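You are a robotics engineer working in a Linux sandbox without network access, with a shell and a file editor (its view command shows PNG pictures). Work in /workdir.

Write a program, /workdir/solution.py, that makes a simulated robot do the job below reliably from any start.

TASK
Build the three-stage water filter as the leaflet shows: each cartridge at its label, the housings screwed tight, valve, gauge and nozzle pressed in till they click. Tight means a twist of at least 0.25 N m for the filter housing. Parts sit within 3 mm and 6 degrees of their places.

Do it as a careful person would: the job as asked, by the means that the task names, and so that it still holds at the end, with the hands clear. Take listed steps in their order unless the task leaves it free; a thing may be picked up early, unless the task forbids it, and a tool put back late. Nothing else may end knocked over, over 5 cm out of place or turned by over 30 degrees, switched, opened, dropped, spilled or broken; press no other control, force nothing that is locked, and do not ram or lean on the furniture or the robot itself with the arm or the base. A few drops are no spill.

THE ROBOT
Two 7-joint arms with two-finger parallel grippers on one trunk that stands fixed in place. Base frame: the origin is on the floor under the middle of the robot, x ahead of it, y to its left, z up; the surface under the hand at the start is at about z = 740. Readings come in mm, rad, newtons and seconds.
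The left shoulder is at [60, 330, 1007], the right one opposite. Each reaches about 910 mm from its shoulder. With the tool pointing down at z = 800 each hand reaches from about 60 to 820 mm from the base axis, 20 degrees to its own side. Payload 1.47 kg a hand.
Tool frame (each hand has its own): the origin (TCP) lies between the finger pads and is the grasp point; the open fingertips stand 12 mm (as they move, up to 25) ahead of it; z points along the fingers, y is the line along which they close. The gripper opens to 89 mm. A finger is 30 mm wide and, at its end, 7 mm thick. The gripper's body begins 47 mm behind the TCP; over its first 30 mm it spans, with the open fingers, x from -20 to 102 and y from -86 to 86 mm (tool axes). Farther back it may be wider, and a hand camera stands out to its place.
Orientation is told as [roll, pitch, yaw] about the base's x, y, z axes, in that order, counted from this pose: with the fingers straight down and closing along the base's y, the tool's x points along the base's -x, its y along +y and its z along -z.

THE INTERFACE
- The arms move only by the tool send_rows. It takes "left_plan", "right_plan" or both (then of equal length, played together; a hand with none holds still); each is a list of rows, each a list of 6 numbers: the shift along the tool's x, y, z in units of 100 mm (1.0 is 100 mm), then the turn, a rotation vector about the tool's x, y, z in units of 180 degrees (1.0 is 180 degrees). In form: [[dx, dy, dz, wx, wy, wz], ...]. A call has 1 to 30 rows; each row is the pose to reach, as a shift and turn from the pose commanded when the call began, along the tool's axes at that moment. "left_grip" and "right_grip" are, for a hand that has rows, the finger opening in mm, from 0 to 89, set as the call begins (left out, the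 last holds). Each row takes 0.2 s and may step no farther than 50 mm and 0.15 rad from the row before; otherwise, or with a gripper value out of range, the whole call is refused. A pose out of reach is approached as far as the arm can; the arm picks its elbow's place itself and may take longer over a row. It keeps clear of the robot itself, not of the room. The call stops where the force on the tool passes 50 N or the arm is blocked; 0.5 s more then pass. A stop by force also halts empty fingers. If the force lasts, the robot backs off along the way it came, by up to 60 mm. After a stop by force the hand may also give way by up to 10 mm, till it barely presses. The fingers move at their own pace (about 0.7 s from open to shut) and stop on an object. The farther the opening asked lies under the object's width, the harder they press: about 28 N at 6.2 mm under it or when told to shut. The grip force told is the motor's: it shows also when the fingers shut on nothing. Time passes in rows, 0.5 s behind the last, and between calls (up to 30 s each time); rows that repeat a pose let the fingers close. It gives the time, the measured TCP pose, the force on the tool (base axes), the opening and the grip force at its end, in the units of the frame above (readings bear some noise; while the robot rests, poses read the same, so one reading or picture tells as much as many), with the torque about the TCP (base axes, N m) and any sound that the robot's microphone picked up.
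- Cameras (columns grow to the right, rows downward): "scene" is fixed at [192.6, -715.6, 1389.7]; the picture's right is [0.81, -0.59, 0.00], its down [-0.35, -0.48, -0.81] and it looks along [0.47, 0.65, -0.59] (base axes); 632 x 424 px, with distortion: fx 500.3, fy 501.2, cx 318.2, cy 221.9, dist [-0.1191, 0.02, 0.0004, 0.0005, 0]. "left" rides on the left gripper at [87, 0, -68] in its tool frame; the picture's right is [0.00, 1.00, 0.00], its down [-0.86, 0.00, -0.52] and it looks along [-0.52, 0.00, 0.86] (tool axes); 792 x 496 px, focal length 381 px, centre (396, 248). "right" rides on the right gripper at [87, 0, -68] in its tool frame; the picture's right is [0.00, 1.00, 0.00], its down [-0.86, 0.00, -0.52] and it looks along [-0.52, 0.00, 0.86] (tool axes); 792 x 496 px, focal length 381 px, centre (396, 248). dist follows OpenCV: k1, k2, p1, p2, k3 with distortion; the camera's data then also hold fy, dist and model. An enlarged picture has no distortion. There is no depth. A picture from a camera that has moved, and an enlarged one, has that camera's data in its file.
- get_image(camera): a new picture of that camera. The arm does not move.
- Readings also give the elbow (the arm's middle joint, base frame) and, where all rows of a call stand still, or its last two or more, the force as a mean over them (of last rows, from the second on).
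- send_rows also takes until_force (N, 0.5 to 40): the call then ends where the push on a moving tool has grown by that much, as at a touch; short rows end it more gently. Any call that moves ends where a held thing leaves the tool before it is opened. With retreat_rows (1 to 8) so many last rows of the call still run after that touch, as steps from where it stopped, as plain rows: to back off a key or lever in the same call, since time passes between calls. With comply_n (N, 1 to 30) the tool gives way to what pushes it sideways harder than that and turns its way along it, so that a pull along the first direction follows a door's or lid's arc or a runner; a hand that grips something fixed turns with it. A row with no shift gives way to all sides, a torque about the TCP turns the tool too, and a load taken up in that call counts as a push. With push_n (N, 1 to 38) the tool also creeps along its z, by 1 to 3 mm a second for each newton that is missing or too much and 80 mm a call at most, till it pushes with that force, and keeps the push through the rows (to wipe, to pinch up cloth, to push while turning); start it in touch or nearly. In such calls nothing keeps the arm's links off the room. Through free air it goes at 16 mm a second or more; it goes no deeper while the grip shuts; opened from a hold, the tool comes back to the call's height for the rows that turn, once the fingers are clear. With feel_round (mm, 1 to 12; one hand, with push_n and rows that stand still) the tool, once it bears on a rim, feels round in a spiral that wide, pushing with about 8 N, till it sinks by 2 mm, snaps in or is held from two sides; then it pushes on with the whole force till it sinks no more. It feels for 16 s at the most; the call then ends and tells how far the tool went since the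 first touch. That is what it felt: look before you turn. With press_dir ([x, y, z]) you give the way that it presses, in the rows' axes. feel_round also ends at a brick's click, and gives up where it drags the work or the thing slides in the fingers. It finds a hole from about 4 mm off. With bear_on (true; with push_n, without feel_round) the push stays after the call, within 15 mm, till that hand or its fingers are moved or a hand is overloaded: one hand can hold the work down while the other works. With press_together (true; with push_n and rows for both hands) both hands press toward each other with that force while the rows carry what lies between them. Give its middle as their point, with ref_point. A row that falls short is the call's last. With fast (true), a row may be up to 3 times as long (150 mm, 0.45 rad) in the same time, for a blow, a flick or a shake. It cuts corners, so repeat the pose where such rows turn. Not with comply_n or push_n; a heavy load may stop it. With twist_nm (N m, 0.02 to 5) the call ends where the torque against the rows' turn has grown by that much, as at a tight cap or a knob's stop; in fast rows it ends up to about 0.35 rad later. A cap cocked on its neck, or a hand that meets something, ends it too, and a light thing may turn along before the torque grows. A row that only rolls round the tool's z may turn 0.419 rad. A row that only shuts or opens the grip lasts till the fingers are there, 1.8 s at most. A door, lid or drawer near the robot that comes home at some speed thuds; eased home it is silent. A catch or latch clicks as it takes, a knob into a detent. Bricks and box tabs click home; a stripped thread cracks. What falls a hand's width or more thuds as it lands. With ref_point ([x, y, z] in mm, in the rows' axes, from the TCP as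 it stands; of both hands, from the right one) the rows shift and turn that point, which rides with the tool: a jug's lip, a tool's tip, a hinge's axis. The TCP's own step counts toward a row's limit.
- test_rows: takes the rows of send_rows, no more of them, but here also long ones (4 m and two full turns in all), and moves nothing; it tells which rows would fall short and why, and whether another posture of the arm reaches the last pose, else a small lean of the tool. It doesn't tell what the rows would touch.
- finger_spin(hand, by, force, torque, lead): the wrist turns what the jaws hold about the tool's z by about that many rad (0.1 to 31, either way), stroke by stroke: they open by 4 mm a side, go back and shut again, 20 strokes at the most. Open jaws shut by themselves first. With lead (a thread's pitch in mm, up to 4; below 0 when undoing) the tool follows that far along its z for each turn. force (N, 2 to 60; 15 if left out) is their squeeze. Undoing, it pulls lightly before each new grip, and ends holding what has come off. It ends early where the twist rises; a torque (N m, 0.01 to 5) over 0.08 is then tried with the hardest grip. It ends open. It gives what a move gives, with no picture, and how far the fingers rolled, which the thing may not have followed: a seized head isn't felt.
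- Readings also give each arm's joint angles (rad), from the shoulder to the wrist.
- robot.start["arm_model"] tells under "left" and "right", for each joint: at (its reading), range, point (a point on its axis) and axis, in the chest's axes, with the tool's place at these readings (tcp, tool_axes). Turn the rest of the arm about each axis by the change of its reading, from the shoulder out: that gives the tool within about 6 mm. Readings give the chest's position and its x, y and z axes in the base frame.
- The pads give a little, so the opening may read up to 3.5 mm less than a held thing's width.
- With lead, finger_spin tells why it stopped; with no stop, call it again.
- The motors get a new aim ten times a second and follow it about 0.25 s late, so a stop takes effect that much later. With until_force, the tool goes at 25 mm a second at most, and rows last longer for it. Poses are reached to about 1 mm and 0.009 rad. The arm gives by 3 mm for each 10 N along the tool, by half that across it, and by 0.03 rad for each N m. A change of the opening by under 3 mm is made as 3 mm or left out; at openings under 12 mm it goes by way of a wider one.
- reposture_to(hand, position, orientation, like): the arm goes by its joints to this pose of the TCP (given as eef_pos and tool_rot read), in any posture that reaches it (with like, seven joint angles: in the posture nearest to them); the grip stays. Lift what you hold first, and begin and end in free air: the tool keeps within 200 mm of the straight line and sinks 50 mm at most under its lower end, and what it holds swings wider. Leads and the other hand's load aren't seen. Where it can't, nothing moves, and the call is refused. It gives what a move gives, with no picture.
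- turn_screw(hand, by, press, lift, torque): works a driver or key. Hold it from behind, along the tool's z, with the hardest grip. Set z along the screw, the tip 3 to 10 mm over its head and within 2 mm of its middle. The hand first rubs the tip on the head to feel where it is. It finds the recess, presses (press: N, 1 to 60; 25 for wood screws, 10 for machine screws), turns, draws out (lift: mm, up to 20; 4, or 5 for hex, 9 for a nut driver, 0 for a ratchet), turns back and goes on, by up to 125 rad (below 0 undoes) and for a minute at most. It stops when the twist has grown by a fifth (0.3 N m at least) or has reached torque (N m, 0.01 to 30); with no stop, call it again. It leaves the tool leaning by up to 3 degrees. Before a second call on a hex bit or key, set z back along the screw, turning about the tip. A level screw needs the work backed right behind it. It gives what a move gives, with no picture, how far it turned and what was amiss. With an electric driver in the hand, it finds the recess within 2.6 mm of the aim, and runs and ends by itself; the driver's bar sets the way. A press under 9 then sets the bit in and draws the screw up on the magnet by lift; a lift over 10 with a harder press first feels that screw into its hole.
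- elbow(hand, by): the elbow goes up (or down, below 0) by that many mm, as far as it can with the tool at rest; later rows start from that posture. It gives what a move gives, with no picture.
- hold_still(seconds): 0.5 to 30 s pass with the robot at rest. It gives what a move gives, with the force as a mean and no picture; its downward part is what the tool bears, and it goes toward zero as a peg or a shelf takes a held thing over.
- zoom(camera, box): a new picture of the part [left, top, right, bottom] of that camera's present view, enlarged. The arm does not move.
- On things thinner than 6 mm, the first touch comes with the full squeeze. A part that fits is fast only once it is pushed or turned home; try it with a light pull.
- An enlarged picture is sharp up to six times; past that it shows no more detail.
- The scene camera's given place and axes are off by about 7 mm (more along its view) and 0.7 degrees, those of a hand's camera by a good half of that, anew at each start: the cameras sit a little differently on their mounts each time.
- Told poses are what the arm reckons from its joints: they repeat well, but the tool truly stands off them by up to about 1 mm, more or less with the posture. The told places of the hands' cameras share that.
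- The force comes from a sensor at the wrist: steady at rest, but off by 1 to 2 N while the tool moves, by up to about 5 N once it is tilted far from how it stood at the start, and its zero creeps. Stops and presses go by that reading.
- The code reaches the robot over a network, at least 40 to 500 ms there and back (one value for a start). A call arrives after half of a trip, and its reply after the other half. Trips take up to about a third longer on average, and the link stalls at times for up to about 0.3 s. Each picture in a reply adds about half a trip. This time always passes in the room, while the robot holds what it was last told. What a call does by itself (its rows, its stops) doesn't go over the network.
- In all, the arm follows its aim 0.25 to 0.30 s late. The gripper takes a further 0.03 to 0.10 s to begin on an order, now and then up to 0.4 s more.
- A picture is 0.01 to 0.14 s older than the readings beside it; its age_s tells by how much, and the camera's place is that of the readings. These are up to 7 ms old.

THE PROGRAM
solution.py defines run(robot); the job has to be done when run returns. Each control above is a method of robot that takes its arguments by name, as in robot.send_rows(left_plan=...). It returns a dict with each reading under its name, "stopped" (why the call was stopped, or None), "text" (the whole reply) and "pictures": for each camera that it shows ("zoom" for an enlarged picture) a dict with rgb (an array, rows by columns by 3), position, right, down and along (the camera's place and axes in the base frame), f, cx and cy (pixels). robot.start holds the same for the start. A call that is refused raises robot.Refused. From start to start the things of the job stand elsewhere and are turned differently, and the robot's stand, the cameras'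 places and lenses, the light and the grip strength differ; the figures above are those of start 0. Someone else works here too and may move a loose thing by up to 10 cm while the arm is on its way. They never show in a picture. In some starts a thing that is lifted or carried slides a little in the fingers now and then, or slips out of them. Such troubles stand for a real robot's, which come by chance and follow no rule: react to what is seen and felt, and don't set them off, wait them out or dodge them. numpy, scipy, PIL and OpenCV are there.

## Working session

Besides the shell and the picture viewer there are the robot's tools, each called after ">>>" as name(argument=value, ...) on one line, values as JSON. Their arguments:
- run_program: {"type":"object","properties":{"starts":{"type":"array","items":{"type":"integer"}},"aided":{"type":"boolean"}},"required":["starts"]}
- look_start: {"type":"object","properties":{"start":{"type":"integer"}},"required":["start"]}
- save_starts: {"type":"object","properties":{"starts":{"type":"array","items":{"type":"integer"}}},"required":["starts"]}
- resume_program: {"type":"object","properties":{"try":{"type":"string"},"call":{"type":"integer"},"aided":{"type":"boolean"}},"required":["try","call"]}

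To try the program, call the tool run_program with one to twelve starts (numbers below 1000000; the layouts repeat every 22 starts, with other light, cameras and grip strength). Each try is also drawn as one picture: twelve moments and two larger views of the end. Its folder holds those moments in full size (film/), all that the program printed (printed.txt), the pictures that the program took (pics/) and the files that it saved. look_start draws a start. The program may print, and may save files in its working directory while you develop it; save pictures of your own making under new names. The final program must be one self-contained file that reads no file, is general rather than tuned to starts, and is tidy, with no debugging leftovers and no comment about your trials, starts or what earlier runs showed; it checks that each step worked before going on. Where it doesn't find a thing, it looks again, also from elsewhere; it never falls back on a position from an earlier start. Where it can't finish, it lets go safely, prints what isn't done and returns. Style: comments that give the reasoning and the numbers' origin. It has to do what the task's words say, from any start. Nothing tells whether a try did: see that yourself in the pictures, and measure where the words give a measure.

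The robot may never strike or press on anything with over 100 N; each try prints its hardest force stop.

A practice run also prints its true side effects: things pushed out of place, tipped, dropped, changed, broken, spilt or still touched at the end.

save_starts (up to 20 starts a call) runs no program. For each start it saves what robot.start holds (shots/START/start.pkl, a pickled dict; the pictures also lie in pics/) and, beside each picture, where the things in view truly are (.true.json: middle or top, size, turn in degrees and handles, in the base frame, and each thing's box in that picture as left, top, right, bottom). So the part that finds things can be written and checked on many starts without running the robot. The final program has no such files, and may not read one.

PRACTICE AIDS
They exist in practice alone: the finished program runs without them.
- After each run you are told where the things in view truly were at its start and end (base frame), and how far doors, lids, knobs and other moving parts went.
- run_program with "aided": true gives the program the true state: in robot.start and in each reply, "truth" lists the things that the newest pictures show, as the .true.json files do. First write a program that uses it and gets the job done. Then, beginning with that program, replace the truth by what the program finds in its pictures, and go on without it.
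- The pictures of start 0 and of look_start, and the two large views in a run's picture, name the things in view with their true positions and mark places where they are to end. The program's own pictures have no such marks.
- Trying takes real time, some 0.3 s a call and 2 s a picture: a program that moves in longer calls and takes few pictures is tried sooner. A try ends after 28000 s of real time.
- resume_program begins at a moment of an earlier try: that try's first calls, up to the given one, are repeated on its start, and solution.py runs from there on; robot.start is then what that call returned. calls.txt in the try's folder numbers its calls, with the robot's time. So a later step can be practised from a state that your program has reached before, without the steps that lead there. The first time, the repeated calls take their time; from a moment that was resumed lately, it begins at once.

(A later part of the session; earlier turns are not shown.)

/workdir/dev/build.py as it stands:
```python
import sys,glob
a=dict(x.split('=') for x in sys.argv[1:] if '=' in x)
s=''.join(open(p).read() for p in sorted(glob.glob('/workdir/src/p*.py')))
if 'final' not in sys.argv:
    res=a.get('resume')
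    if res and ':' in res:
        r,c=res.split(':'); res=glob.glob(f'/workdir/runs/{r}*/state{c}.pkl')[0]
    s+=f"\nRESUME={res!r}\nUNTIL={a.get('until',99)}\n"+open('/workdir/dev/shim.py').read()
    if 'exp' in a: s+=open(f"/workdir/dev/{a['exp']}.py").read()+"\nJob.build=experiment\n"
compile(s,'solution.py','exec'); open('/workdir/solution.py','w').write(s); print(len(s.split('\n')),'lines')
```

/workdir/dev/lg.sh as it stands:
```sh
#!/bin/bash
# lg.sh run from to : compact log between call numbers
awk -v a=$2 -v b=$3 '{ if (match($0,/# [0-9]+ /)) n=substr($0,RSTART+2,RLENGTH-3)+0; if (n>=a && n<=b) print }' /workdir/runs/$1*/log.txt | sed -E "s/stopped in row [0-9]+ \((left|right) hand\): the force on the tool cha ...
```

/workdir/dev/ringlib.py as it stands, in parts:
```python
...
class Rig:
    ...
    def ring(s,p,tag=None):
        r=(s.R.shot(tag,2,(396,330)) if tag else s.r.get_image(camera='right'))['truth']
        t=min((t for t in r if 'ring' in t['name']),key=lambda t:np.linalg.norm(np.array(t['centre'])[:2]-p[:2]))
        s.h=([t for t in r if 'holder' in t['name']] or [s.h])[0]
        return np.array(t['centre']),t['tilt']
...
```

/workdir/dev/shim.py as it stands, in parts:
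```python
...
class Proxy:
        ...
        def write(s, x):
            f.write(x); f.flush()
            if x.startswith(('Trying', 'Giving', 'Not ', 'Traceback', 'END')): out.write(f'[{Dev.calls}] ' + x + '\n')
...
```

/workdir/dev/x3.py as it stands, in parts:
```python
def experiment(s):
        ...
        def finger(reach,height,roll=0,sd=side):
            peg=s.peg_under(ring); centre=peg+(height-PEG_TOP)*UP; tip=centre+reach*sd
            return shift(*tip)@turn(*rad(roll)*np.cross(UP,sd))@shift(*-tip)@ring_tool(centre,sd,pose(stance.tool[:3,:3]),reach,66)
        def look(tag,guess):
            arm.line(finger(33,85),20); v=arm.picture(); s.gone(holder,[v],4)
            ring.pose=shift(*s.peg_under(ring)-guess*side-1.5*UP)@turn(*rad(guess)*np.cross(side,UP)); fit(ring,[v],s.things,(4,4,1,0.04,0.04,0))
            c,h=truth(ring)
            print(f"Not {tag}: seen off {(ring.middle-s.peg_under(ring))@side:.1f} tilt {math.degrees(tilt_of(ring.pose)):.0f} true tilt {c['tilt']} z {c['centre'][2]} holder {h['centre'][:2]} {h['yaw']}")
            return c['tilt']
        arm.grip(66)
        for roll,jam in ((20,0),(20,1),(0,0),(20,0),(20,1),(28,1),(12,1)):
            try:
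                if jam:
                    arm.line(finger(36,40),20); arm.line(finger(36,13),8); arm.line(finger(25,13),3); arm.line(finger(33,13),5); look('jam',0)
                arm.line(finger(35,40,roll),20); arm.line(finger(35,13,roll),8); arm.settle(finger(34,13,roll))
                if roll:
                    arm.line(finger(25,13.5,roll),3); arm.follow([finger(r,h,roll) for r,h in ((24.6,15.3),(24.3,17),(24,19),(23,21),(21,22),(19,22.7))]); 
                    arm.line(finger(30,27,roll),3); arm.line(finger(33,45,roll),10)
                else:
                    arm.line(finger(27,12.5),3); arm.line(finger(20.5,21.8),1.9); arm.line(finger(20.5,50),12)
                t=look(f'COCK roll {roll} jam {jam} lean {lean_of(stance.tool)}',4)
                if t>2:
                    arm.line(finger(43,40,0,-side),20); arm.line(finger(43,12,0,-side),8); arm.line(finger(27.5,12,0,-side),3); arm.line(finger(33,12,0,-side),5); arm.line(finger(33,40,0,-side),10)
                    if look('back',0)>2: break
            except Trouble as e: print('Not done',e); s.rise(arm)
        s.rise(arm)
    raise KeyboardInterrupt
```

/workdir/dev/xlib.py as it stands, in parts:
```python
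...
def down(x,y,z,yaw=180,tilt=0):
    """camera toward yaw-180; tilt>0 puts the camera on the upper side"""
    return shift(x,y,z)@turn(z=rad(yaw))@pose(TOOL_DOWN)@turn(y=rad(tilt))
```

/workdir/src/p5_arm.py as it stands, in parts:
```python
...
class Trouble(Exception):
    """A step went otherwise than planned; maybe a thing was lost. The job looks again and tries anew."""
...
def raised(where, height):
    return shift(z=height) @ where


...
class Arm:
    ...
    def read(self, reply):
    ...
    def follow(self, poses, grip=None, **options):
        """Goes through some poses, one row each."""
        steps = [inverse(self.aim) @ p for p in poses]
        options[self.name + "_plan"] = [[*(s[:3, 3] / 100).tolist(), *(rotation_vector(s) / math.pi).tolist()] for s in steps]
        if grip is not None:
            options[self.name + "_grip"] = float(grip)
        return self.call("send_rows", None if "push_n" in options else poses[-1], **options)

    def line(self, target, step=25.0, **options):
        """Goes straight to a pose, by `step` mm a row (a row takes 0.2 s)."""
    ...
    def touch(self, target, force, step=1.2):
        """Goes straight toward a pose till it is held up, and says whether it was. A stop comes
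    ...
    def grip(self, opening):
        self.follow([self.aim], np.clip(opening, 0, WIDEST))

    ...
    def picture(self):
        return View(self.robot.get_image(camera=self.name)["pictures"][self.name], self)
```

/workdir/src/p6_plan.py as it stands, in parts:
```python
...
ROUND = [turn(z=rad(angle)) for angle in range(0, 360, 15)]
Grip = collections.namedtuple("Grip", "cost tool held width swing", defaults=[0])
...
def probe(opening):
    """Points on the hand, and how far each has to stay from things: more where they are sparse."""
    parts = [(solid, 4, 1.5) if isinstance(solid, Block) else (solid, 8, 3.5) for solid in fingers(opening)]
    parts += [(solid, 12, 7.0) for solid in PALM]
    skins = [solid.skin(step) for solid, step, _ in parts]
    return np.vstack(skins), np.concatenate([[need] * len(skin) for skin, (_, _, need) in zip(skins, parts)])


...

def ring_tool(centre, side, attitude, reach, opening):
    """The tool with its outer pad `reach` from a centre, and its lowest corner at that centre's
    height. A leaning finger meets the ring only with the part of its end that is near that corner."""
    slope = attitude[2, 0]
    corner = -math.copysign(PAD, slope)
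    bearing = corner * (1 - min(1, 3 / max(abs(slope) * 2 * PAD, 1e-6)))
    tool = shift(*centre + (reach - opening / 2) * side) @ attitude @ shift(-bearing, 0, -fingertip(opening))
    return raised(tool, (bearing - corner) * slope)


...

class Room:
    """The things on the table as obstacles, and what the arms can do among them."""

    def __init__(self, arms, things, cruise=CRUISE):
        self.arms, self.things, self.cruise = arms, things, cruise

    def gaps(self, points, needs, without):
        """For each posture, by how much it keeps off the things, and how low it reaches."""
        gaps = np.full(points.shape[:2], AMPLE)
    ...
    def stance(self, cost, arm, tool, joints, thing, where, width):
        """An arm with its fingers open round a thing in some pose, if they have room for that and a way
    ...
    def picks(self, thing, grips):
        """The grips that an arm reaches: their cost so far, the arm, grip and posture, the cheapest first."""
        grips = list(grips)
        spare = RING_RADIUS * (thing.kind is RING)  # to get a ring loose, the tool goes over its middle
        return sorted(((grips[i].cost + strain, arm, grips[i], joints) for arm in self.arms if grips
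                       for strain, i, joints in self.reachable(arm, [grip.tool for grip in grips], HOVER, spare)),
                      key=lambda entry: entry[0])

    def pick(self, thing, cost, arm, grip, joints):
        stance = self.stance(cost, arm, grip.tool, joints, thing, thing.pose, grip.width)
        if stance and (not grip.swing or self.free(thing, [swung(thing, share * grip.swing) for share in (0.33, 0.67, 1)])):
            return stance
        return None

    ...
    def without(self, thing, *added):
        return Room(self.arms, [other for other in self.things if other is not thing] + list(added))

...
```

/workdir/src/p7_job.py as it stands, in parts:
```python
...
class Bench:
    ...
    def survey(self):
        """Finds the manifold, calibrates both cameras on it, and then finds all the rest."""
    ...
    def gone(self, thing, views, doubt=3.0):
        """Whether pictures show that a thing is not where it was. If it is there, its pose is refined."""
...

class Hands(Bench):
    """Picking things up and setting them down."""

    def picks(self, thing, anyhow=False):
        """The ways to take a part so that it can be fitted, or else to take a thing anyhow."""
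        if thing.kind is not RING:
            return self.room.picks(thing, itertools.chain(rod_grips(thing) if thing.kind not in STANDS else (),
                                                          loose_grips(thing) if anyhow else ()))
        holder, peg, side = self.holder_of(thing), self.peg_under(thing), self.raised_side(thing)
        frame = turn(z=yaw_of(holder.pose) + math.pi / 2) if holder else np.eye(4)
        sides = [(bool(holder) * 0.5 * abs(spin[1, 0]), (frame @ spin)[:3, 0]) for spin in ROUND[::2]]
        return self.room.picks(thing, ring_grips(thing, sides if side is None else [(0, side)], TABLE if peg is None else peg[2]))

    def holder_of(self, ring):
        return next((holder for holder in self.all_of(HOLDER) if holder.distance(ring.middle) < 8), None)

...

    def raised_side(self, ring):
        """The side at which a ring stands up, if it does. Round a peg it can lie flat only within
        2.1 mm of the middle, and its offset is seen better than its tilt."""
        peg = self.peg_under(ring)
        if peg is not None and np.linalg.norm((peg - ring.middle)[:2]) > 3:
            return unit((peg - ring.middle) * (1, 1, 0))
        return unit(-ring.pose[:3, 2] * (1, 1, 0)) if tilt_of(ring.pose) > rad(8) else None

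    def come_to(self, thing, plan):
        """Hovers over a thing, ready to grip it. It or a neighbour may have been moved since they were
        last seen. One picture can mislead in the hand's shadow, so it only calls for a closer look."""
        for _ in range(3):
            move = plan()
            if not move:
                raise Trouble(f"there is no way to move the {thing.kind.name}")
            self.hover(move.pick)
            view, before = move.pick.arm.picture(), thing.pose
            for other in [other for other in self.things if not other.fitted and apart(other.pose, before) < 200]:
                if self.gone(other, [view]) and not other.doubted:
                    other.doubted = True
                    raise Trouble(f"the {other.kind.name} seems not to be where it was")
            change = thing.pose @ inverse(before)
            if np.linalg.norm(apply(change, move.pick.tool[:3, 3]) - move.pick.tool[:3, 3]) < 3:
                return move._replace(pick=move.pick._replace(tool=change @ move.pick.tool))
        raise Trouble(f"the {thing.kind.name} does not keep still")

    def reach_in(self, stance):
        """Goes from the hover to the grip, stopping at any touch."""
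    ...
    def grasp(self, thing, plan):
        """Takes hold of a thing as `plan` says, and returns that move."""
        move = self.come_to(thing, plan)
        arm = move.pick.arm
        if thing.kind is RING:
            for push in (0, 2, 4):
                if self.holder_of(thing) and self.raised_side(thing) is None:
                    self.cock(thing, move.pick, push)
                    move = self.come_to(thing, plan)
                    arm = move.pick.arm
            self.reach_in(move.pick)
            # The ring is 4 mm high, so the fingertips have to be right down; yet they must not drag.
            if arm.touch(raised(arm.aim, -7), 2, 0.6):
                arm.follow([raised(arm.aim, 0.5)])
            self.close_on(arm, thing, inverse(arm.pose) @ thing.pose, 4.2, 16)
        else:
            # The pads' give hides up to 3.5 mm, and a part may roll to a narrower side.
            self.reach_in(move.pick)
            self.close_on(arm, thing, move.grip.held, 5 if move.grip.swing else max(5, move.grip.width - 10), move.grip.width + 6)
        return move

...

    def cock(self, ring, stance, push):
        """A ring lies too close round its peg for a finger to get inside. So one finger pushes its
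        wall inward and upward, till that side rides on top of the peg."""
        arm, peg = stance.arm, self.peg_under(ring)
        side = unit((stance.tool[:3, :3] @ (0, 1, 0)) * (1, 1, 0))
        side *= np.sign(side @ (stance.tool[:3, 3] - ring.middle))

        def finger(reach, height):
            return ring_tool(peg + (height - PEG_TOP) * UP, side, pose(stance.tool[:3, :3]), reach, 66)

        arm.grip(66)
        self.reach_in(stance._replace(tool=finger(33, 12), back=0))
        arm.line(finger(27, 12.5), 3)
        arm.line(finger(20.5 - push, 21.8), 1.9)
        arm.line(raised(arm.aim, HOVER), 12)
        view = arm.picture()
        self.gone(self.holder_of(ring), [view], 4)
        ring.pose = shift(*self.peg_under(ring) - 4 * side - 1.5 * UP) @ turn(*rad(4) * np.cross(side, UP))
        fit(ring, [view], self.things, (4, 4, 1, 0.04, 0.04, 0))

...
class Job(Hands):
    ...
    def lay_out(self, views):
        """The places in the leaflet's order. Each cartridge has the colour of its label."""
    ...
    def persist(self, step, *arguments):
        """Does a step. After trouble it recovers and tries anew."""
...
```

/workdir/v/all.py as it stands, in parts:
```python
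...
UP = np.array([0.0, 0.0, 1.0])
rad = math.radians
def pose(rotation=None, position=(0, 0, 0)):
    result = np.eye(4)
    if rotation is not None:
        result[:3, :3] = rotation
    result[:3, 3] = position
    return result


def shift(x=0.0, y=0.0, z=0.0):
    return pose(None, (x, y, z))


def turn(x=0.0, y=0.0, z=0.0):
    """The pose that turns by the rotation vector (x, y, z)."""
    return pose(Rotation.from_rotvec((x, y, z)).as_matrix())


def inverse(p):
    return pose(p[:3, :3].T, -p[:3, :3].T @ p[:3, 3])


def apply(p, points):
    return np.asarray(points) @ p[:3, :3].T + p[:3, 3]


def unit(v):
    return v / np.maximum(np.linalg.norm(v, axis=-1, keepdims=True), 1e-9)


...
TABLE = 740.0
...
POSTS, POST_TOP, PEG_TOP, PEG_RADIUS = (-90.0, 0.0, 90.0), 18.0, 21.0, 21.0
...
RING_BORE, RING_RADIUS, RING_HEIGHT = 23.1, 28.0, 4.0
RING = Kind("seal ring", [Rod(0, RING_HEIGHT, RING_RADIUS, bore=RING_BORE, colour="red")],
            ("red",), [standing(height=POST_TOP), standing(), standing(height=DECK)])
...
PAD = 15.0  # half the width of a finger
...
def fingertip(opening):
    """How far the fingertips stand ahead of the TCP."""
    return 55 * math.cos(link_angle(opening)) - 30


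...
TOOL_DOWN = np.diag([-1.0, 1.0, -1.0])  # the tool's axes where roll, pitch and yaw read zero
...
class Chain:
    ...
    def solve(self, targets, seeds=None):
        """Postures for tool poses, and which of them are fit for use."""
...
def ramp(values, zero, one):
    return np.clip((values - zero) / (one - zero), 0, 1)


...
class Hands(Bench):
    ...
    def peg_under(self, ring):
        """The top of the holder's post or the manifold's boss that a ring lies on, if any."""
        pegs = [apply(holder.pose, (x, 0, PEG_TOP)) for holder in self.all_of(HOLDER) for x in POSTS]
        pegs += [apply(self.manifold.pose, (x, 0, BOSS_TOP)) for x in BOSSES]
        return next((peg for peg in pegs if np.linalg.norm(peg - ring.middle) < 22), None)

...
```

>>> run_program(starts=[1,66], aided=true)

```text
start 1: the program ran to its end; ended at 259 s after 153 calls; force stops 0; side effects: none; picture: runs/043_start1/film.png
truly, at the start (base frame, mm): seal ring middle [524.0, -221.0, 760.0], turned -88.0 degrees; core tube middle [571.0, -347.0, 790.0], turned -87.0 degrees; sediment cartridge middle [705.0, 317.0, 776.0], turned -119.0 degrees; seal ring middle [614.0, -218.0, 760.0], turned -88.0 degrees; core tube middle [621.0, -345.0, 790.0], turned -87.0 degrees; carbon cartridge middle [811.0, 265.0, 776.0], turned 126.0 degrees; seal ring middle [704.0, -216.0, 760.0], turned -88.0 degrees; core tube middle [671.0, -343.0, 790.0], turned -87.0 degrees; resin cartridge middle [543.0, 298.0, 776.0], turned -57.0 degrees; filter housing middle [435.0, 439.0, 767.0], turned 163.0 degrees; filter housing middle [586.0, 410.0, 767.0], turned -69.0 degrees; filter housing middle [719.0, 457.0, 767.0], turned 49.0 degrees; inlet valve middle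 [717.0, 92.0, 748.0], turned 155.0 degrees; pressure gauge middle [743.0, -99.0, 762.0], turned -7.0 degrees; outlet nozzle middle [835.0, -126.0, 747.0], turned -155.0 degrees; seal holder middle [614.0, -218.0, 750.0], turned -88.0 degrees
truly, at the end (base frame, mm): seal ring middle [525.0, -231.0, 759.0], turned -88.0 degrees; core tube middle [571.0, -347.0, 790.0], turned -87.0 degrees; sediment cartridge middle [705.0, 317.0, 776.0], turned -119.0 degrees; seal ring middle [614.0, -215.0, 760.0], turned -87.0 degrees; core tube middle [621.0, -345.0, 790.0], turned -87.0 degrees; carbon cartridge middle [811.0, 265.0, 776.0], turned 126.0 degrees; seal ring middle [703.0, -215.0, 761.0], turned -84.0 degrees; core tube middle [671.0, -343.0, 790.0], turned -87.0 degrees; resin cartridge middle [543.0, 298.0, 776.0], turned -57.0 degrees; filter housing middle [435.0, 439.0, 767.0], turned 163.0 degrees; filter housing middle [719.0, 457.0, 767.0], turned 49.0 degrees; pressure gauge middle [743.0, -99.0, 762.0], turned -7.0 degrees; outlet nozzle middle [835.0, -126.0, 747.0], turned -155.0 degrees; seal holder middle [614.0, -215.0, 750.0], turned -87.0 degrees; tube block middle [621.0, -345.0, 755.0], turned -87.0 degrees; fitting block middle [775.0, -50.0, 751.0], turned 180.0 degrees
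[120] Not COCK roll 20 jam 0 lean 16: seen off -7.6 tilt 9 true tilt 11 z 761.0 holder [614.0, -218.0] -89.0
[127] Not back: seen off -5.2 tilt 6 true tilt 8 z 761.0 holder [614.0, -215.0] -87.0
[145] Not COCK roll 20 jam 0 lean 8: seen off -7.2 tilt 12 true tilt 14 z 761.0 holder [614.0, -215.0] -87.0
[152] Not back: seen off -3.2 tilt 2 true tilt 30 z 759.0 holder [614.0, -215.0] -87.0
[153] END calls 153 t 259 cpu 48 pics 44

start 66: the program ran to its end; ended at 190 s after 119 calls; force stops 0; side effects: none; picture: runs/043_start66/film.png
truly, at the start (base frame, mm): seal ring middle [507.0, -322.0, 760.0], turned -82.0 degrees; core tube middle [540.0, -414.0, 790.0], turned -103.0 degrees; sediment cartridge middle [763.0, 261.0, 776.0], turned -169.0 degrees; seal ring middle [596.0, -309.0, 760.0], turned -82.0 degrees; core tube middle [588.0, -425.0, 790.0], turned -103.0 degrees; carbon cartridge middle [810.0, 196.0, 776.0], turned -28.0 degrees; seal ring middle [685.0, -296.0, 760.0], turned -82.0 degrees; core tube middle [637.0, -436.0, 790.0], turned -103.0 degrees; resin cartridge middle [635.0, 271.0, 776.0], turned -55.0 degrees; filter housing middle [549.0, 388.0, 767.0], turned 31.0 degrees; filter housing middle [526.0, 243.0, 787.0], turned -114.0 degrees; filter housing middle [735.0, 376.0, 767.0], turned 156.0 degrees; inlet valve middle [786.0, 50.0, 748.0], turned 143.0 degrees; pressure gauge middle [884.0, -150.0, 762.0], turned -117.0 degrees; outlet nozzle middle [886.0, -254.0, 747.0], turned -96.0 degrees; seal holder middle [596.0, -309.0, 750.0], turned -82.0 degrees
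truly, at the end (base frame, mm): seal ring middle [507.0, -317.0, 759.0], turned -87.0 degrees; core tube middle [540.0, -414.0, 790.0], turned -103.0 degrees; sediment cartridge middle [763.0, 261.0, 776.0], turned -169.0 degrees; seal ring middle [596.0, -311.0, 760.0], turned -80.0 degrees; core tube middle [588.0, -425.0, 790.0], turned -103.0 degrees; carbon cartridge middle [810.0, 196.0, 776.0], turned -28.0 degrees; seal ring middle [684.0, -300.0, 761.0], turned -87.0 degrees; core tube middle [637.0, -436.0, 790.0], turned -103.0 degrees; filter housing middle [735.0, 376.0, 767.0], turned 156.0 degrees; inlet valve middle [786.0, 50.0, 748.0], turned 143.0 degrees; pressure gauge middle [884.0, -150.0, 762.0], turned -117.0 degrees; outlet nozzle middle [886.0, -254.0, 747.0], turned -96.0 degrees; seal holder middle [596.0, -311.0, 750.0], turned -80.0 degrees; tube block middle [588.0, -425.0, 755.0], turned -103.0 degrees; fitting block middle [775.0, -150.0, 751.0], turned 180.0 degrees
[85] Not COCK roll 20 jam 0 lean 0: seen off -6.9 tilt 9 true tilt 10 z 761.0 holder [596.0, -308.0] -82.0
[92] Not back: seen off -2.4 tilt 1 true tilt 23 z 760.0 holder [596.0, -312.0] -80.0
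[111] Not COCK roll 20 jam 0 lean 0: seen off -4.5 tilt 7 true tilt 7 z 761.0 holder [596.0, -314.0] -81.0
[118] Not back: seen off -4.1 tilt 6 true tilt 7 z 761.0 holder [596.0, -311.0] -80.0
[119] END calls 119 t 190 cpu 38 pics 32
```

```bash
cd /workdir && python3 - <<'EOF'
s=open('dev/x3.py').read()
a=s.index("                    arm.line(finger(43,40,0,-side),20)"); b=s.index("                    if look('back',0)>2: break")
s=s[:a]+"""                    def inner(reach,h): return ring_tool(s.peg_under(ring)+(h-PEG_TOP)*UP,side,pose(stance.tool[:3,:3]),reach,20)
                    arm.grip(20); arm.line(inner(26,35),20); arm.touch(inner(26,19),2,1.5); arm.line(raised(arm.aim,0.8)); arm.line(shift(*12*side)@arm.aim,3); arm.line(shift(*-3*side)@arm.aim,3); arm.line(raised(arm.aim,30),10); arm.grip(66)
"""+s[b:]
s=s.replace("(23,21),(21,22),(19,22.7)","(23,21),(21.5,22),(20,22.7)")
open('dev/x3.py','w').write(s)
EOF
python3 dev/build.py exp=x3
```

```text
2349 lines
```

>>> run_program(starts=[1,66], aided=true)

```text
start 1: the program ran to its end; ended at 200 s after 114 calls; force stops 0; side effects: none; picture: runs/044_start1/film.png
truly, at the start (base frame, mm): seal ring middle [524.0, -221.0, 760.0], turned -88.0 degrees; core tube middle [571.0, -347.0, 790.0], turned -87.0 degrees; sediment cartridge middle [705.0, 317.0, 776.0], turned -119.0 degrees; seal ring middle [614.0, -218.0, 760.0], turned -88.0 degrees; core tube middle [621.0, -345.0, 790.0], turned -87.0 degrees; carbon cartridge middle [811.0, 265.0, 776.0], turned 126.0 degrees; seal ring middle [704.0, -216.0, 760.0], turned -88.0 degrees; core tube middle [671.0, -343.0, 790.0], turned -87.0 degrees; resin cartridge middle [543.0, 298.0, 776.0], turned -57.0 degrees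; filter housing middle [435.0, 439.0, 767.0], turned 163.0 degrees; filter housing middle [586.0, 410.0, 767.0], turned -69.0 degrees; filter housing middle [719.0, 457.0, 767.0], turned 49.0 degrees; inlet valve middle [717.0, 92.0, 748.0], turned 155.0 degrees; pressure gauge middle [743.0, -99.0, 762.0], turned -7.0 degrees; outlet nozzle middle [835.0, -126.0, 747.0], turned -155.0 degrees; seal holder middle [614.0, -218.0, 750.0], turned -88.0 degrees
truly, at the end (base frame, mm): seal ring middle [524.0, -226.0, 761.0], turned -87.0 degrees; core tube middle [571.0, -347.0, 790.0], turned -87.0 degrees; sediment cartridge middle [705.0, 317.0, 776.0], turned -119.0 degrees; seal ring middle [614.0, -220.0, 760.0], turned -87.0 degrees; core tube middle [621.0, -345.0, 790.0], turned -87.0 degrees; carbon cartridge middle [811.0, 265.0, 776.0], turned 126.0 degrees; seal ring middle [703.0, -211.0, 761.0], turned -85.0 degrees; core tube middle [671.0, -343.0, 790.0], turned -87.0 degrees; resin cartridge middle [543.0, 298.0, 776.0], turned -57.0 degrees; filter housing middle [435.0, 439.0, 767.0], turned 163.0 degrees; filter housing middle [586.0, 410.0, 767.0], turned -69.0 degrees; filter housing middle [719.0, 457.0, 767.0], turned 49.0 degrees; pressure gauge middle [743.0, -99.0, 762.0], turned -7.0 degrees; outlet nozzle middle [835.0, -126.0, 747.0], turned -155.0 degrees; seal holder middle [614.0, -220.0, 750.0], turned -87.0 degrees; tube block middle [621.0, -345.0, 755.0], turned -87.0 degrees
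[73] Not COCK roll 20 jam 0 lean 8: seen off -2.4 tilt 3 true tilt 3 z 761.0 holder [614.0, -220.0] -88.0
[84] Not back: seen off -2.4 tilt 3 true tilt 3 z 761.0 holder [614.0, -220.0] -88.0
[102] Not COCK roll 20 jam 0 lean 16: seen off -6.5 tilt 8 true tilt 9 z 761.0 holder [614.0, -220.0] -87.0
[113] Not back: seen off -4.4 tilt 4 true tilt 7 z 761.0 holder [614.0, -220.0] -87.0
[114] END calls 114 t 200 cpu 40 pics 25

start 66: the program ran to its end; ended at 184 s after 118 calls; force stops 0; side effects: none; picture: runs/044_start66/film.png
truly, at the start (base frame, mm): seal ring middle [507.0, -322.0, 760.0], turned -82.0 degrees; core tube middle [540.0, -414.0, 790.0], turned -103.0 degrees; sediment cartridge middle [763.0, 261.0, 776.0], turned -169.0 degrees; seal ring middle [596.0, -309.0, 760.0], turned -82.0 degrees; core tube middle [588.0, -425.0, 790.0], turned -103.0 degrees; carbon cartridge middle [810.0, 196.0, 776.0], turned -28.0 degrees; seal ring middle [685.0, -296.0, 760.0], turned -82.0 degrees; core tube middle [637.0, -436.0, 790.0], turned -103.0 degrees; resin cartridge middle [635.0, 271.0, 776.0], turned -55.0 degrees; filter housing middle [549.0, 388.0, 767.0], turned 31.0 degrees; filter housing middle [526.0, 243.0, 787.0], turned -114.0 degrees; filter housing middle [735.0, 376.0, 767.0], turned 156.0 degrees; inlet valve middle [786.0, 50.0, 748.0], turned 143.0 degrees; pressure gauge middle [884.0, -150.0, 762.0], turned -117.0 degrees; outlet nozzle middle [886.0, -254.0, 747.0], turned -96.0 degrees; seal holder middle [596.0, -309.0, 750.0], turned -82.0 degrees
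truly, at the end (base frame, mm): seal ring middle [506.0, -322.0, 761.0], turned -80.0 degrees; core tube middle [540.0, -414.0, 790.0], turned -103.0 degrees; sediment cartridge middle [763.0, 261.0, 776.0], turned -169.0 degrees; seal ring middle [594.0, -310.0, 760.0], turned -80.0 degrees; core tube middle [588.0, -425.0, 790.0], turned -103.0 degrees; carbon cartridge middle [810.0, 196.0, 776.0], turned -28.0 degrees; seal ring middle [682.0, -299.0, 761.0], turned -82.0 degrees; core tube middle [637.0, -436.0, 790.0], turned -103.0 degrees; filter housing middle [549.0, 388.0, 767.0], turned 31.0 degrees; filter housing middle [735.0, 376.0, 767.0], turned 156.0 degrees; inlet valve middle [786.0, 50.0, 748.0], turned 143.0 degrees; pressure gauge middle [884.0, -150.0, 762.0], turned -117.0 degrees; outlet nozzle middle [886.0, -254.0, 747.0], turned -96.0 degrees; seal holder middle [594.0, -310.0, 750.0], turned -80.0 degrees; tube block middle [588.0, -425.0, 755.0], turned -103.0 degrees; fitting block middle [775.0, -150.0, 751.0], turned 180.0 degrees
[76] Not COCK roll 20 jam 0 lean 0: seen off -4.8 tilt 6 true tilt 8 z 761.0 holder [596.0, -308.0] -82.0
[87] Not back: seen off -2.6 tilt 4 true tilt 5 z 761.0 holder [594.0, -311.0] -81.0
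[106] Not COCK roll 20 jam 0 lean 0: seen off -6.2 tilt 11 true tilt 11 z 761.0 holder [594.0, -311.0] -81.0
[117] Not back: seen off -4.5 tilt 7 true tilt 8 z 761.0 holder [594.0, -310.0] -80.0
[118] END calls 118 t 184 cpu 40 pics 29
```

```bash
cd /workdir && python3 - <<'EOF'
def sub(path, a, b):
    s=open(path).read(); assert s.count(a)==1, (path, a, s.count(a)); open(path,'w').write(s.replace(a,b))
def cut(path, a, b, new):
    s=open(path).read(); i=s.index(a); j=s.index(b,i); open(path,'w').write(s[:i]+new+s[j:])
P5,P6,P7='src/p5_arm.py','src/p6_plan.py','src/p7_job.py'
cut(P6,'def ring_tool(','class Room:','''def ring_attitude(side, half=0.0, lean=0):
    """The tool's attitude for closing along one of a ring's radii."""
    return turn(z=math.atan2(side[1], side[0]) + math.pi / 2 + half) @ pose(TOOL_DOWN) @ turn(y=rad(lean))


def ring_tool(tip, side, attitude, opening):
    """The tool with the end of its outer pad at `tip`, and its lowest corner at that height.
    A leaning finger meets the ring only with the part of its end that is near that corner."""
    slope = attitude[2, 0]
    corner = -math.copysign(PAD, slope)
    bearing = corner * (1 - min(1, 3 / max(abs(slope) * 2 * PAD, 1e-6)))
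    tool = shift(*tip - opening / 2 * side) @ attitude @ shift(-bearing, 0, -fingertip(opening))
    return raised(tool, (bearing - corner) * slope)


def ring_grips(thing, sides, floor):
    """Grips on a ring's wall, which leave it round. The fingertips stand 3 mm over its underside,
    or over the `floor` inside it; they feel their way from there."""
    for (cost, side), half, lean in itertools.product(sides, (0, math.pi), (0, 8, -8, 16, -16, 24, -24)):
        centre = thing.pose[:3, 3].copy()
        centre[2] = 3 + max(centre[2] - RING_RADIUS * side @ thing.pose[:3, 2], floor)
        tool = ring_tool(centre + (RING_RADIUS * abs(thing.pose[2, 2]) + 5.6) * side, side, ring_attitude(side, half, lean), 20)
        level = shift(*thing.pose[:2, 3], centre[2] - 3)
        yield Grip(cost + abs(lean) / 8, tool, inverse(tool) @ level, 6)


''')
cut(P7,'        holder, peg, side = self.holder_of(thing)','    def holder_of','''        peg, side = self.peg_under(thing), self.raised_side(thing)
        sides = [(0, spin[:3, 0]) for spin in ROUND[::2]] if side is None else [(0, side)]
        if self.needs_cocking(thing):  # best where it overhangs most, and the hand can roll
            sides = [(0.3 * (2 + (peg - thing.middle) @ side) + min(self.cocking_ways(thing, side, ring_attitude(side)))[0], side)
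                     for _, side in sides]
        return self.room.picks(thing, ring_grips(thing, sides, TABLE if peg is None else peg[2]))

''')
cut(P7,'    def raised_side(self','    def come_to','''    def raised_side(self, ring):
        """The side at which a ring stands up, if it does. Round a peg it can lie flat only within 2.1 mm
        of the middle; riding on the peg, it is farther off by 0.8 mm for each degree of its tilt."""
        peg, slope = self.peg_under(ring), -ring.pose[:3, 2] * (1, 1, 0)
        evidence = 30 * slope if peg is None else 45 * slope + (peg - ring.middle) * (1, 1, 0)
        return unit(evidence) if np.linalg.norm(evidence) > 4 else None

    def needs_cocking(self, thing):
        return thing.kind is RING and self.holder_of(thing) and self.raised_side(thing) is None

    def cocking_ways(self, ring, side, attitude):
        """The tool's ways for cocking a ring, each with its cost. Rolled outward, the pad gets under
        the ring's overhang like a ramp; upright, it lifts by friction alone."""
        foot, room = self.peg_under(ring) - PEG_TOP * UP, self.room.without(self.holder_of(ring))
        points, needs = probe(COCKING_OPENING)
        for roll in (20, 10, 0):
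            hand = turn(*rad(roll) * np.cross(UP, side)) @ ring_tool(np.zeros(3), side, attitude, COCKING_OPENING)
            way = [shift(*foot + reach * side + height * UP) @ hand for reach, height in COCKING]
            cramped = room.gaps(np.array([apply(tool, points) for tool in way]), needs, ring)[0].min() < 0
            yield (20 - roll) / 15 + 3 * cramped, way

''')
cut(P7,'''            for push in (0, 2, 4):''','''            self.reach_in(move.pick)
            # The ring is''','''            for attempt in itertools.count():
                if not self.needs_cocking(thing):
                    break
                if attempt == 3:
                    raise Trouble("the seal ring does not come up")
                self.cock(thing, move.pick)
                move = self.come_to(thing, plan)
                arm = move.pick.arm
''')
sub(P7,'thing.pose, 4.2, 16)','thing.pose, 2.5, 16)')
cut(P7,'    def cock(self','        view = arm.picture()\n        self.gone(self.holder_of','''    def cock(self, ring, stance):
        """A ring lies too close round its peg for a finger to get inside. So one finger pushes its
        wall inward and upward, till that side rides on top of the peg."""
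        arm = stance.arm
        side = unit(stance.tool[:3, 1] * (1, 1, 0))
        side *= np.sign(side @ (stance.tool[:3, 3] - ring.middle))
        ways = sorted(self.cocking_ways(ring, side, pose(stance.tool[:3, :3])))
        way = next((way for _, way in ways if arm.chain.solve(way, stance.joints)[1].all()), ways[-1][1])
        arm.grip(COCKING_OPENING)
        arm.line(way[0])
        self.reach_in(stance._replace(tool=way[2], back=0))
        arm.line(way[3], 3)
        arm.follow(way[4:])
        arm.line(way[0], 12)
''')
sub(P7,'''class Hands(Bench):''','''# The way of a fingertip that cocks a ring: its distance from the peg's axis, and its height. It comes
# down beside the ring, slides up the post below it, goes in over the peg, and lets the ring down.
COCKING = [(34, 80), (34, 45), (34, 13), (25, 13.5), (24.6, 15.3), (24.3, 17), (24, 19), (23, 21), (21.5, 22),
           (19.5, 22.7), (19.5, 22.7), (22, 23.5), (25, 25), (28, 26), (31, 28)]
COCKING_OPENING = 66  # the other finger stays clear of the ring


class Hands(Bench):''')
EOF
grep -n "ring_tool" src/*.py dev/t*.py | cut -c1-120
cat > dev/x3.py <<'EOF'

def experiment(s):
    s.lay_out(s.survey())
    for p in s.places[:3]: s.persist(s.fill,p)
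    raise KeyboardInterrupt
EOF
OMP_NUM_THREADS=1 timeout 500 python3 dev/t10.py 0 1 2 | cut -c1-200
```

```text
src/p6_plan.py:139:def ring_tool(tip, side, attitude, opening):
src/p6_plan.py:155:        tool = ring_tool(centre + (RING_RADIUS * abs(thing.pose[2, 2]) + 5.6) * side, side, ring_atti
src/p7_job.py:236:            hand = turn(*rad(roll) * np.cross(UP, side)) @ ring_tool(np.zeros(3), side, attitude, COCK
0: srR0/0(1.3) srR0/0(1.3) srR0/0(1.3) [ ivL30/30(1.5)w65> 22s] ctR15/15(0.1) ctR15/15(0.1) ctR15/15(0.1) scL15/15(0.1) ccL30/30(0.2) rcL30/30(0.2) fhL0/0(0.0) fhL60/30(0.4) fhL30/60(0.5) ivL50/40(0.3
1: srR0/0(1.2)> srL0/0(0.2) srR0/0(1.4) srR0/0(1.4) [ ivL15/15(2.0)w19> onR30/30(2.6)w50s51> 41s] ctR30/30(0.2) ctR15/15(0.1) ctR15/15(0.1) scL0/0(0.0) ccL30/30(0.2) rcL15/15(0.1) fhL30/60(0.5) fhR60/
2: srR0/0(1.4) srR0/0(1.4) srR0/0(1.8) [ pgR30/30(1.3)w40> ivR30/30(1.6)w64> onR30/30(2.0)w63s-40> 56s] ctR15/15(0.1) ctR15/15(0.1) ctR15/15(0.1) scL15/15(0.1) ccL30/30(0.2) rcR0/0(0.0) fhL15/15(0.1) 
```

```bash
cd /workdir && python3 - <<'EOF'
def sub(path, a, b):
    s=open(path).read(); assert s.count(a)==1, (path, a, s.count(a)); open(path,'w').write(s.replace(a,b))
P7='src/p7_job.py'
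sub(P7,'''        ways = sorted(self.cocking_ways(ring, side, pose(stance.tool[:3, :3])))
        way = next((way for _, way in ways if arm''','''        ways = list(self.cocking_ways(ring, side, pose(stance.tool[:3, :3])))
        way = next((way for _, way in sorted(ways) if arm''')
sub(P7,'''            sides = [(0.3 * (2 + (peg - thing.middle) @ side) + min(self.cocking_ways(thing, side, ring_attitude(side)))[0], side)
                     for _, side in sides]''','''            sides = [(ramp((peg - thing.middle) @ side, 0.5, 2) + min(self.cocking_ways(thing, side, ring_attitude(side)))[0], side)
                     for _, side in sides]''')
EOF
python3 dev/build.py exp=x3
```

```text
2342 lines
```

>>> run_program(starts=[1,5,8], aided=true)

```text
start 1: the program ran to its end; ended at 333 s after 172 calls; force stops 0; side effects: none; picture: runs/045_start1/film.png
truly, at the start (base frame, mm): seal ring middle [524.0, -221.0, 760.0], turned -88.0 degrees; core tube middle [571.0, -347.0, 790.0], turned -87.0 degrees; sediment cartridge middle [705.0, 317.0, 776.0], turned -119.0 degrees; seal ring middle [614.0, -218.0, 760.0], turned -88.0 degrees; core tube middle [621.0, -345.0, 790.0], turned -87.0 degrees; carbon cartridge middle [811.0, 265.0, 776.0], turned 126.0 degrees; seal ring middle [704.0, -216.0, 760.0], turned -88.0 degrees; core tube middle [671.0, -343.0, 790.0], turned -87.0 degrees; resin cartridge middle [543.0, 298.0, 776.0], turned -57.0 degrees; filter housing middle [435.0, 439.0, 767.0], turned 163.0 degrees; filter housing middle [586.0, 410.0, 767.0], turned -69.0 degrees; filter housing middle [719.0, 457.0, 767.0], turned 49.0 degrees; inlet valve middle [717.0, 92.0, 748.0], turned 155.0 degrees; pressure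 gauge middle [743.0, -99.0, 762.0], turned -7.0 degrees; outlet nozzle middle [835.0, -126.0, 747.0], turned -155.0 degrees; seal holder middle [614.0, -218.0, 750.0], turned -88.0 degrees
truly, at the end (base frame, mm): seal ring middle [640.0, 158.0, 772.0], turned 169.0 degrees; core tube middle [571.0, -347.0, 790.0], turned -87.0 degrees; sediment cartridge middle [705.0, 317.0, 776.0], turned -119.0 degrees; seal ring middle [640.0, 69.0, 772.0], turned -43.0 degrees; core tube middle [621.0, -345.0, 790.0], turned -87.0 degrees; carbon cartridge middle [811.0, 265.0, 776.0], turned 126.0 degrees; seal ring middle [639.0, -17.0, 772.0], turned 175.0 degrees; core tube middle [671.0, -343.0, 790.0], turned -87.0 degrees; resin cartridge middle [543.0, 298.0, 776.0], turned -57.0 degrees; filter housing middle [435.0, 439.0, 767.0], turned 163.0 degrees; filter housing middle [586.0, 410.0, 767.0], turned -69.0 degrees; filter housing middle [719.0, 457.0, 767.0], turned 49.0 degrees; inlet valve middle [717.0, 92.0, 748.0], turned 155.0 degrees; pressure gauge middle [743.0, -99.0, 762.0], turned -7.0 degrees; outlet nozzle middle [835.0, -126.0, 747.0], turned -155.0 degrees; fitting block middle [775.0, -50.0, 751.0], turned 180.0 degrees
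[172] END calls 172 t 332 cpu 48 pics 37

start 5: the program ran to its end; ended at 316 s after 162 calls; force stops 0; side effects: none; picture: runs/045_start5/film.png
truly, at the start (base frame, mm): seal ring middle [590.0, -299.0, 760.0], turned -86.0 degrees; core tube middle [634.0, -397.0, 790.0], turned -108.0 degrees; sediment cartridge middle [748.0, 253.0, 776.0], turned -91.0 degrees; seal ring middle [680.0, -293.0, 760.0], turned -86.0 degrees; core tube middle [681.0, -413.0, 790.0], turned -108.0 degrees; carbon cartridge middle [756.0, 163.0, 776.0], turned 64.0 degrees; seal ring middle [770.0, -287.0, 760.0], turned -86.0 degrees; core tube middle [729.0, -428.0, 790.0], turned -108.0 degrees; resin cartridge middle [476.0, 248.0, 776.0], turned 47.0 degrees; filter housing middle [495.0, 377.0, 767.0], turned 124.0 degrees; filter housing middle [617.0, 397.0, 767.0], turned -92.0 degrees; filter housing middle [819.0, 465.0, 767.0], turned 86.0 degrees; inlet valve middle [729.0, -42.0, 748.0], turned -28.0 degrees; pressure gauge middle [829.0, -174.0, 762.0], turned -22.0 degrees; outlet nozzle middle [733.0, -196.0, 747.0], turned -20.0 degrees; seal holder middle [680.0, -293.0, 750.0], turned -86.0 degrees
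truly, at the end (base frame, mm): seal ring middle [640.0, -31.0, 772.0], turned 91.0 degrees; core tube middle [634.0, -397.0, 790.0], turned -108.0 degrees; seal ring middle [640.0, 57.0, 772.0], turned 166.0 degrees; core tube middle [681.0, -413.0, 790.0], turned -108.0 degrees; carbon cartridge middle [756.0, 163.0, 776.0], turned 64.0 degrees; seal ring middle [639.0, -117.0, 772.0], turned -150.0 degrees; core tube middle [729.0, -428.0, 790.0], turned -108.0 degrees; filter housing middle [495.0, 377.0, 767.0], turned 124.0 degrees; filter housing middle [617.0, 397.0, 767.0], turned -92.0 degrees; filter housing middle [819.0, 465.0, 767.0], turned 86.0 degrees; inlet valve middle [729.0, -42.0, 748.0], turned -28.0 degrees; pressure gauge middle [829.0, -174.0, 762.0], turned -22.0 degrees; outlet nozzle middle [733.0, -196.0, 747.0], turned -20.0 degrees; fitting block middle [775.0, -150.0, 751.0], turned 180.0 degrees; seal holder middle [676.0, -296.0, 750.0], turned -86.0 degrees; tube block middle [681.0, -413.0, 755.0], turned -108.0 degrees
[162] END calls 162 t 315 cpu 45 pics 34

start 8: the program ran to its end; ended at 47 s after 33 calls; force stops 0; side effects: none; picture: runs/045_start8/film.png
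truly, at the start (base frame, mm): seal ring middle [797.0, -77.0, 760.0], turned 74.0 degrees; core tube middle [749.0, 104.0, 790.0], turned 95.0 degrees; sediment cartridge middle [726.0, -552.0, 776.0], turned 112.0 degrees; seal ring middle [710.0, -52.0, 760.0], turned 74.0 degrees; core tube middle [699.0, 100.0, 790.0], turned 95.0 degrees; carbon cartridge middle [499.0, -550.0, 776.0], turned 17.0 degrees; seal ring middle [624.0, -27.0, 760.0], turned 74.0 degrees; core tube middle [649.0, 96.0, 790.0], turned 95.0 degrees; resin cartridge middle [841.0, -512.0, 776.0], turned 43.0 degrees; filter housing middle [597.0, -680.0, 767.0], turned -14.0 degrees; filter housing middle [729.0, -709.0, 767.0], turned -65.0 degrees; filter housing middle [575.0, -807.0, 767.0], turned -117.0 degrees; inlet valve middle [352.0, -304.0, 748.0], turned -98.0 degrees; pressure gauge middle [387.0, -205.0, 762.0], turned 8.0 degrees; outlet nozzle middle [318.0, -178.0, 747.0], turned 172.0 degrees; leaflet middle [347.0, -551.0, 873.0], turned 94.0 degrees
truly, at the end (base frame, mm): seal ring middle [797.0, -77.0, 760.0], turned 74.0 degrees; core tube middle [749.0, 104.0, 790.0], turned 95.0 degrees; sediment cartridge middle [726.0, -552.0, 776.0], turned 112.0 degrees; seal ring middle [710.0, -52.0, 760.0], turned 74.0 degrees; core tube middle [699.0, 100.0, 790.0], turned 95.0 degrees; carbon cartridge middle [499.0, -550.0, 776.0], turned 17.0 degrees; seal ring middle [624.0, -27.0, 760.0], turned 74.0 degrees; core tube middle [649.0, 96.0, 790.0], turned 95.0 degrees; resin cartridge middle [841.0, -512.0, 776.0], turned 43.0 degrees; filter housing middle [597.0, -680.0, 767.0], turned -14.0 degrees; filter housing middle [729.0, -709.0, 767.0], turned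 -65.0 degrees; filter housing middle [575.0, -807.0, 767.0], turned -117.0 degrees; inlet valve middle [352.0, -304.0, 748.0], turned -98.0 degrees; pressure gauge middle [387.0, -205.0, 762.0], turned 8.0 degrees; outlet nozzle middle [318.0, -178.0, 747.0], turned 172.0 degrees; leaflet middle [347.0, -551.0, 873.0], turned 94.0 degrees
[30] Giving up, as the right arm has no free way to its goal. Not fitted: all parts.
[33] END calls 33 t 48 cpu 4 pics 10
```

```bash
cd /workdir; grep -h "< cock\|see_in" runs/045*/log.txt | grep -v "> see" | cut -c1-120
```

```text
  < cock off [ 5.9  1.  -0.9] err [ 0.8 -0.1 -0.9] tilt 11/12 yaw -0/-87.0
  < see_in_place merit 0.66 err [1.  0.8 0. ] tilt 0/0 yaw -90/169.0
  < cock off [ 7.6 -1.2 -0.1] err [ 1.6  0.5 -0.1] tilt 8/14 yaw 0/-91.0
  < see_in_place merit 0.67 err [1.  1.8 0. ] tilt 0/0 yaw -90/-43.0
  < cock off [-0.9  6.4 -0.8] err [ 0.7  2.  -0.8] tilt 9/9 yaw 0/-87.0
  < see_in_place merit 0.48 err [ 2.  -0.2  0. ] tilt 0/0 yaw -90/175.0
  < cock off [-4.7  1.6 -0.7] err [-0.6  0.6 -0.7] tilt 8/8 yaw 0/-89.0
  < see_in_place merit 0.49 err [-0.3  1.5  0. ] tilt 0/0 yaw -90/166.0
  < cock off [-1.  -6.7 -0.9] err [-1.4 -0.8 -0.9] tilt 12/12 yaw -0/-87.0
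  < see_in_place merit 0.26 err [-0.3  1.5  0. ] tilt 0/0 yaw -90/91.0
  < cock off [ 6.1 -0.7 -0.7] err [ 0.  -0.6 -0.7] tilt 9/10 yaw 0/-82.0
  < see_in_place merit 0.55 err [ 0.6 -0.5  0. ] tilt 0/0 yaw -90/-150.0
```

```bash
cd /workdir && dev/lg.sh 045_start8 0 40 xxxx
```

```text
# 1 1s L send 3 [ 432.1 477. 1110.2] F [ 0. 0.1 -0.1] w 88.8 
# 2 2s R send 2 [ 421.8 -434.9 1110.3] F [ 0.2 0.1 -0.4] w 88.8 
# 3 5s R repo [ 334.3 -459.1 1133.6] F [0.2 0.5 0.1] w 88.8 
# 4 7s R repo [ 249.9 -480. 1129.5] F [ 0. 0.2 -0.3] w 88.8 
# 5 10s L repo [ 442.6 516.4 1109.1] F [ 0.4 -0.3 -0.1] w 88.8 
# 6 13s L repo [ 440.4 559.9 1097.4] F [ 0.5 -0.3 -0.2] w 88.8 
# 7 picture 0 left pictures_from
# 8 15s L repo [ 741.5 519.3 1097.4] F [ 0.5 -0.2 -0.3] w 88.8 
# 9 picture 1 left pictures_from
# 10 17s L repo [ 740.6 170.4 1097.8] F [ 0.9 0.2 -0.1] w 88.8 
# 11 picture 2 left pictures_from
# 12 18s L repo [ 588.9 151.6 1131.9] F [0.5 0.1 0. ] w 88.8 
# 13 20s L repo [ 441.4 170. 1097.8] F [ 0.4 -0.1 -0.4] w 88.8 
# 14 picture 3 left pictures_from
# 15 22s L repo [ 390.4 391.8 1109.7] F [ 0.2 -0.5 -0.3] w 88.8 
# 16 24s L repo [ 250.5 480. 1129.9] F [0. 0.2 0.2] w 88.8 
# 17 25s R repo [ 440.6 -559.6 1097. ] F [0.2 0.5 0. ] Tz -0.05 w 88.8 
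# 18 picture 4 right pictures_from
# 19 28s R repo [ 740.9 -519.6 1096.7] F [ 0.3 0.3 -0.3] w 88.8 
# 20 picture 5 right pictures_from
# 21 29s R repo [ 740.5 -170. 1097.1] F [0.1 0.1 0.1] w 88.8 
# 22 picture 6 right pictures_from
# 23 31s R repo [ 588.3 -151. 1131.9] F [0.3 0.3 0.3] w 88.8 
# 24 32s R repo [ 440.4 -170.1 1097.3] F [0.5 0.4 0. ] Tz -0.05 w 88.8 
# 25 picture 7 right pictures_from
# 26 37s R repo [ 562.2 -264.1 1044.5] F [ 0.4 0.2 -0.1] w 88.8 
# 27 39s R repo [ 638.2 -413.4 934.1] F [0.1 0.2 0.1] w 88.8 
# 28 picture 8 right pictures_from
# 29 42s R repo [ 665.1 -367.6 933.2] F [0. 0.1 0. ] w 88.8 
# 30 picture 9 right pictures_from
Giving up, as the right arm has no free way to its goal. Not fitted: all parts.
# 31 43s R send 1 {g: 89.0} [ 665.1 -367.5 933.3] F [0. 0.1 0. ] w 88.8 
# 32 45s R repo [ 470.9 -485.4 1089.6] F [ 0.1 -0.1 0.1] w 88.8 
# 33 48s R repo [ 251. -479.7 1129.4] F [0. 0.4 0.3] w 88.8 
END calls 33 t 48 cpu 4 pics 10
```

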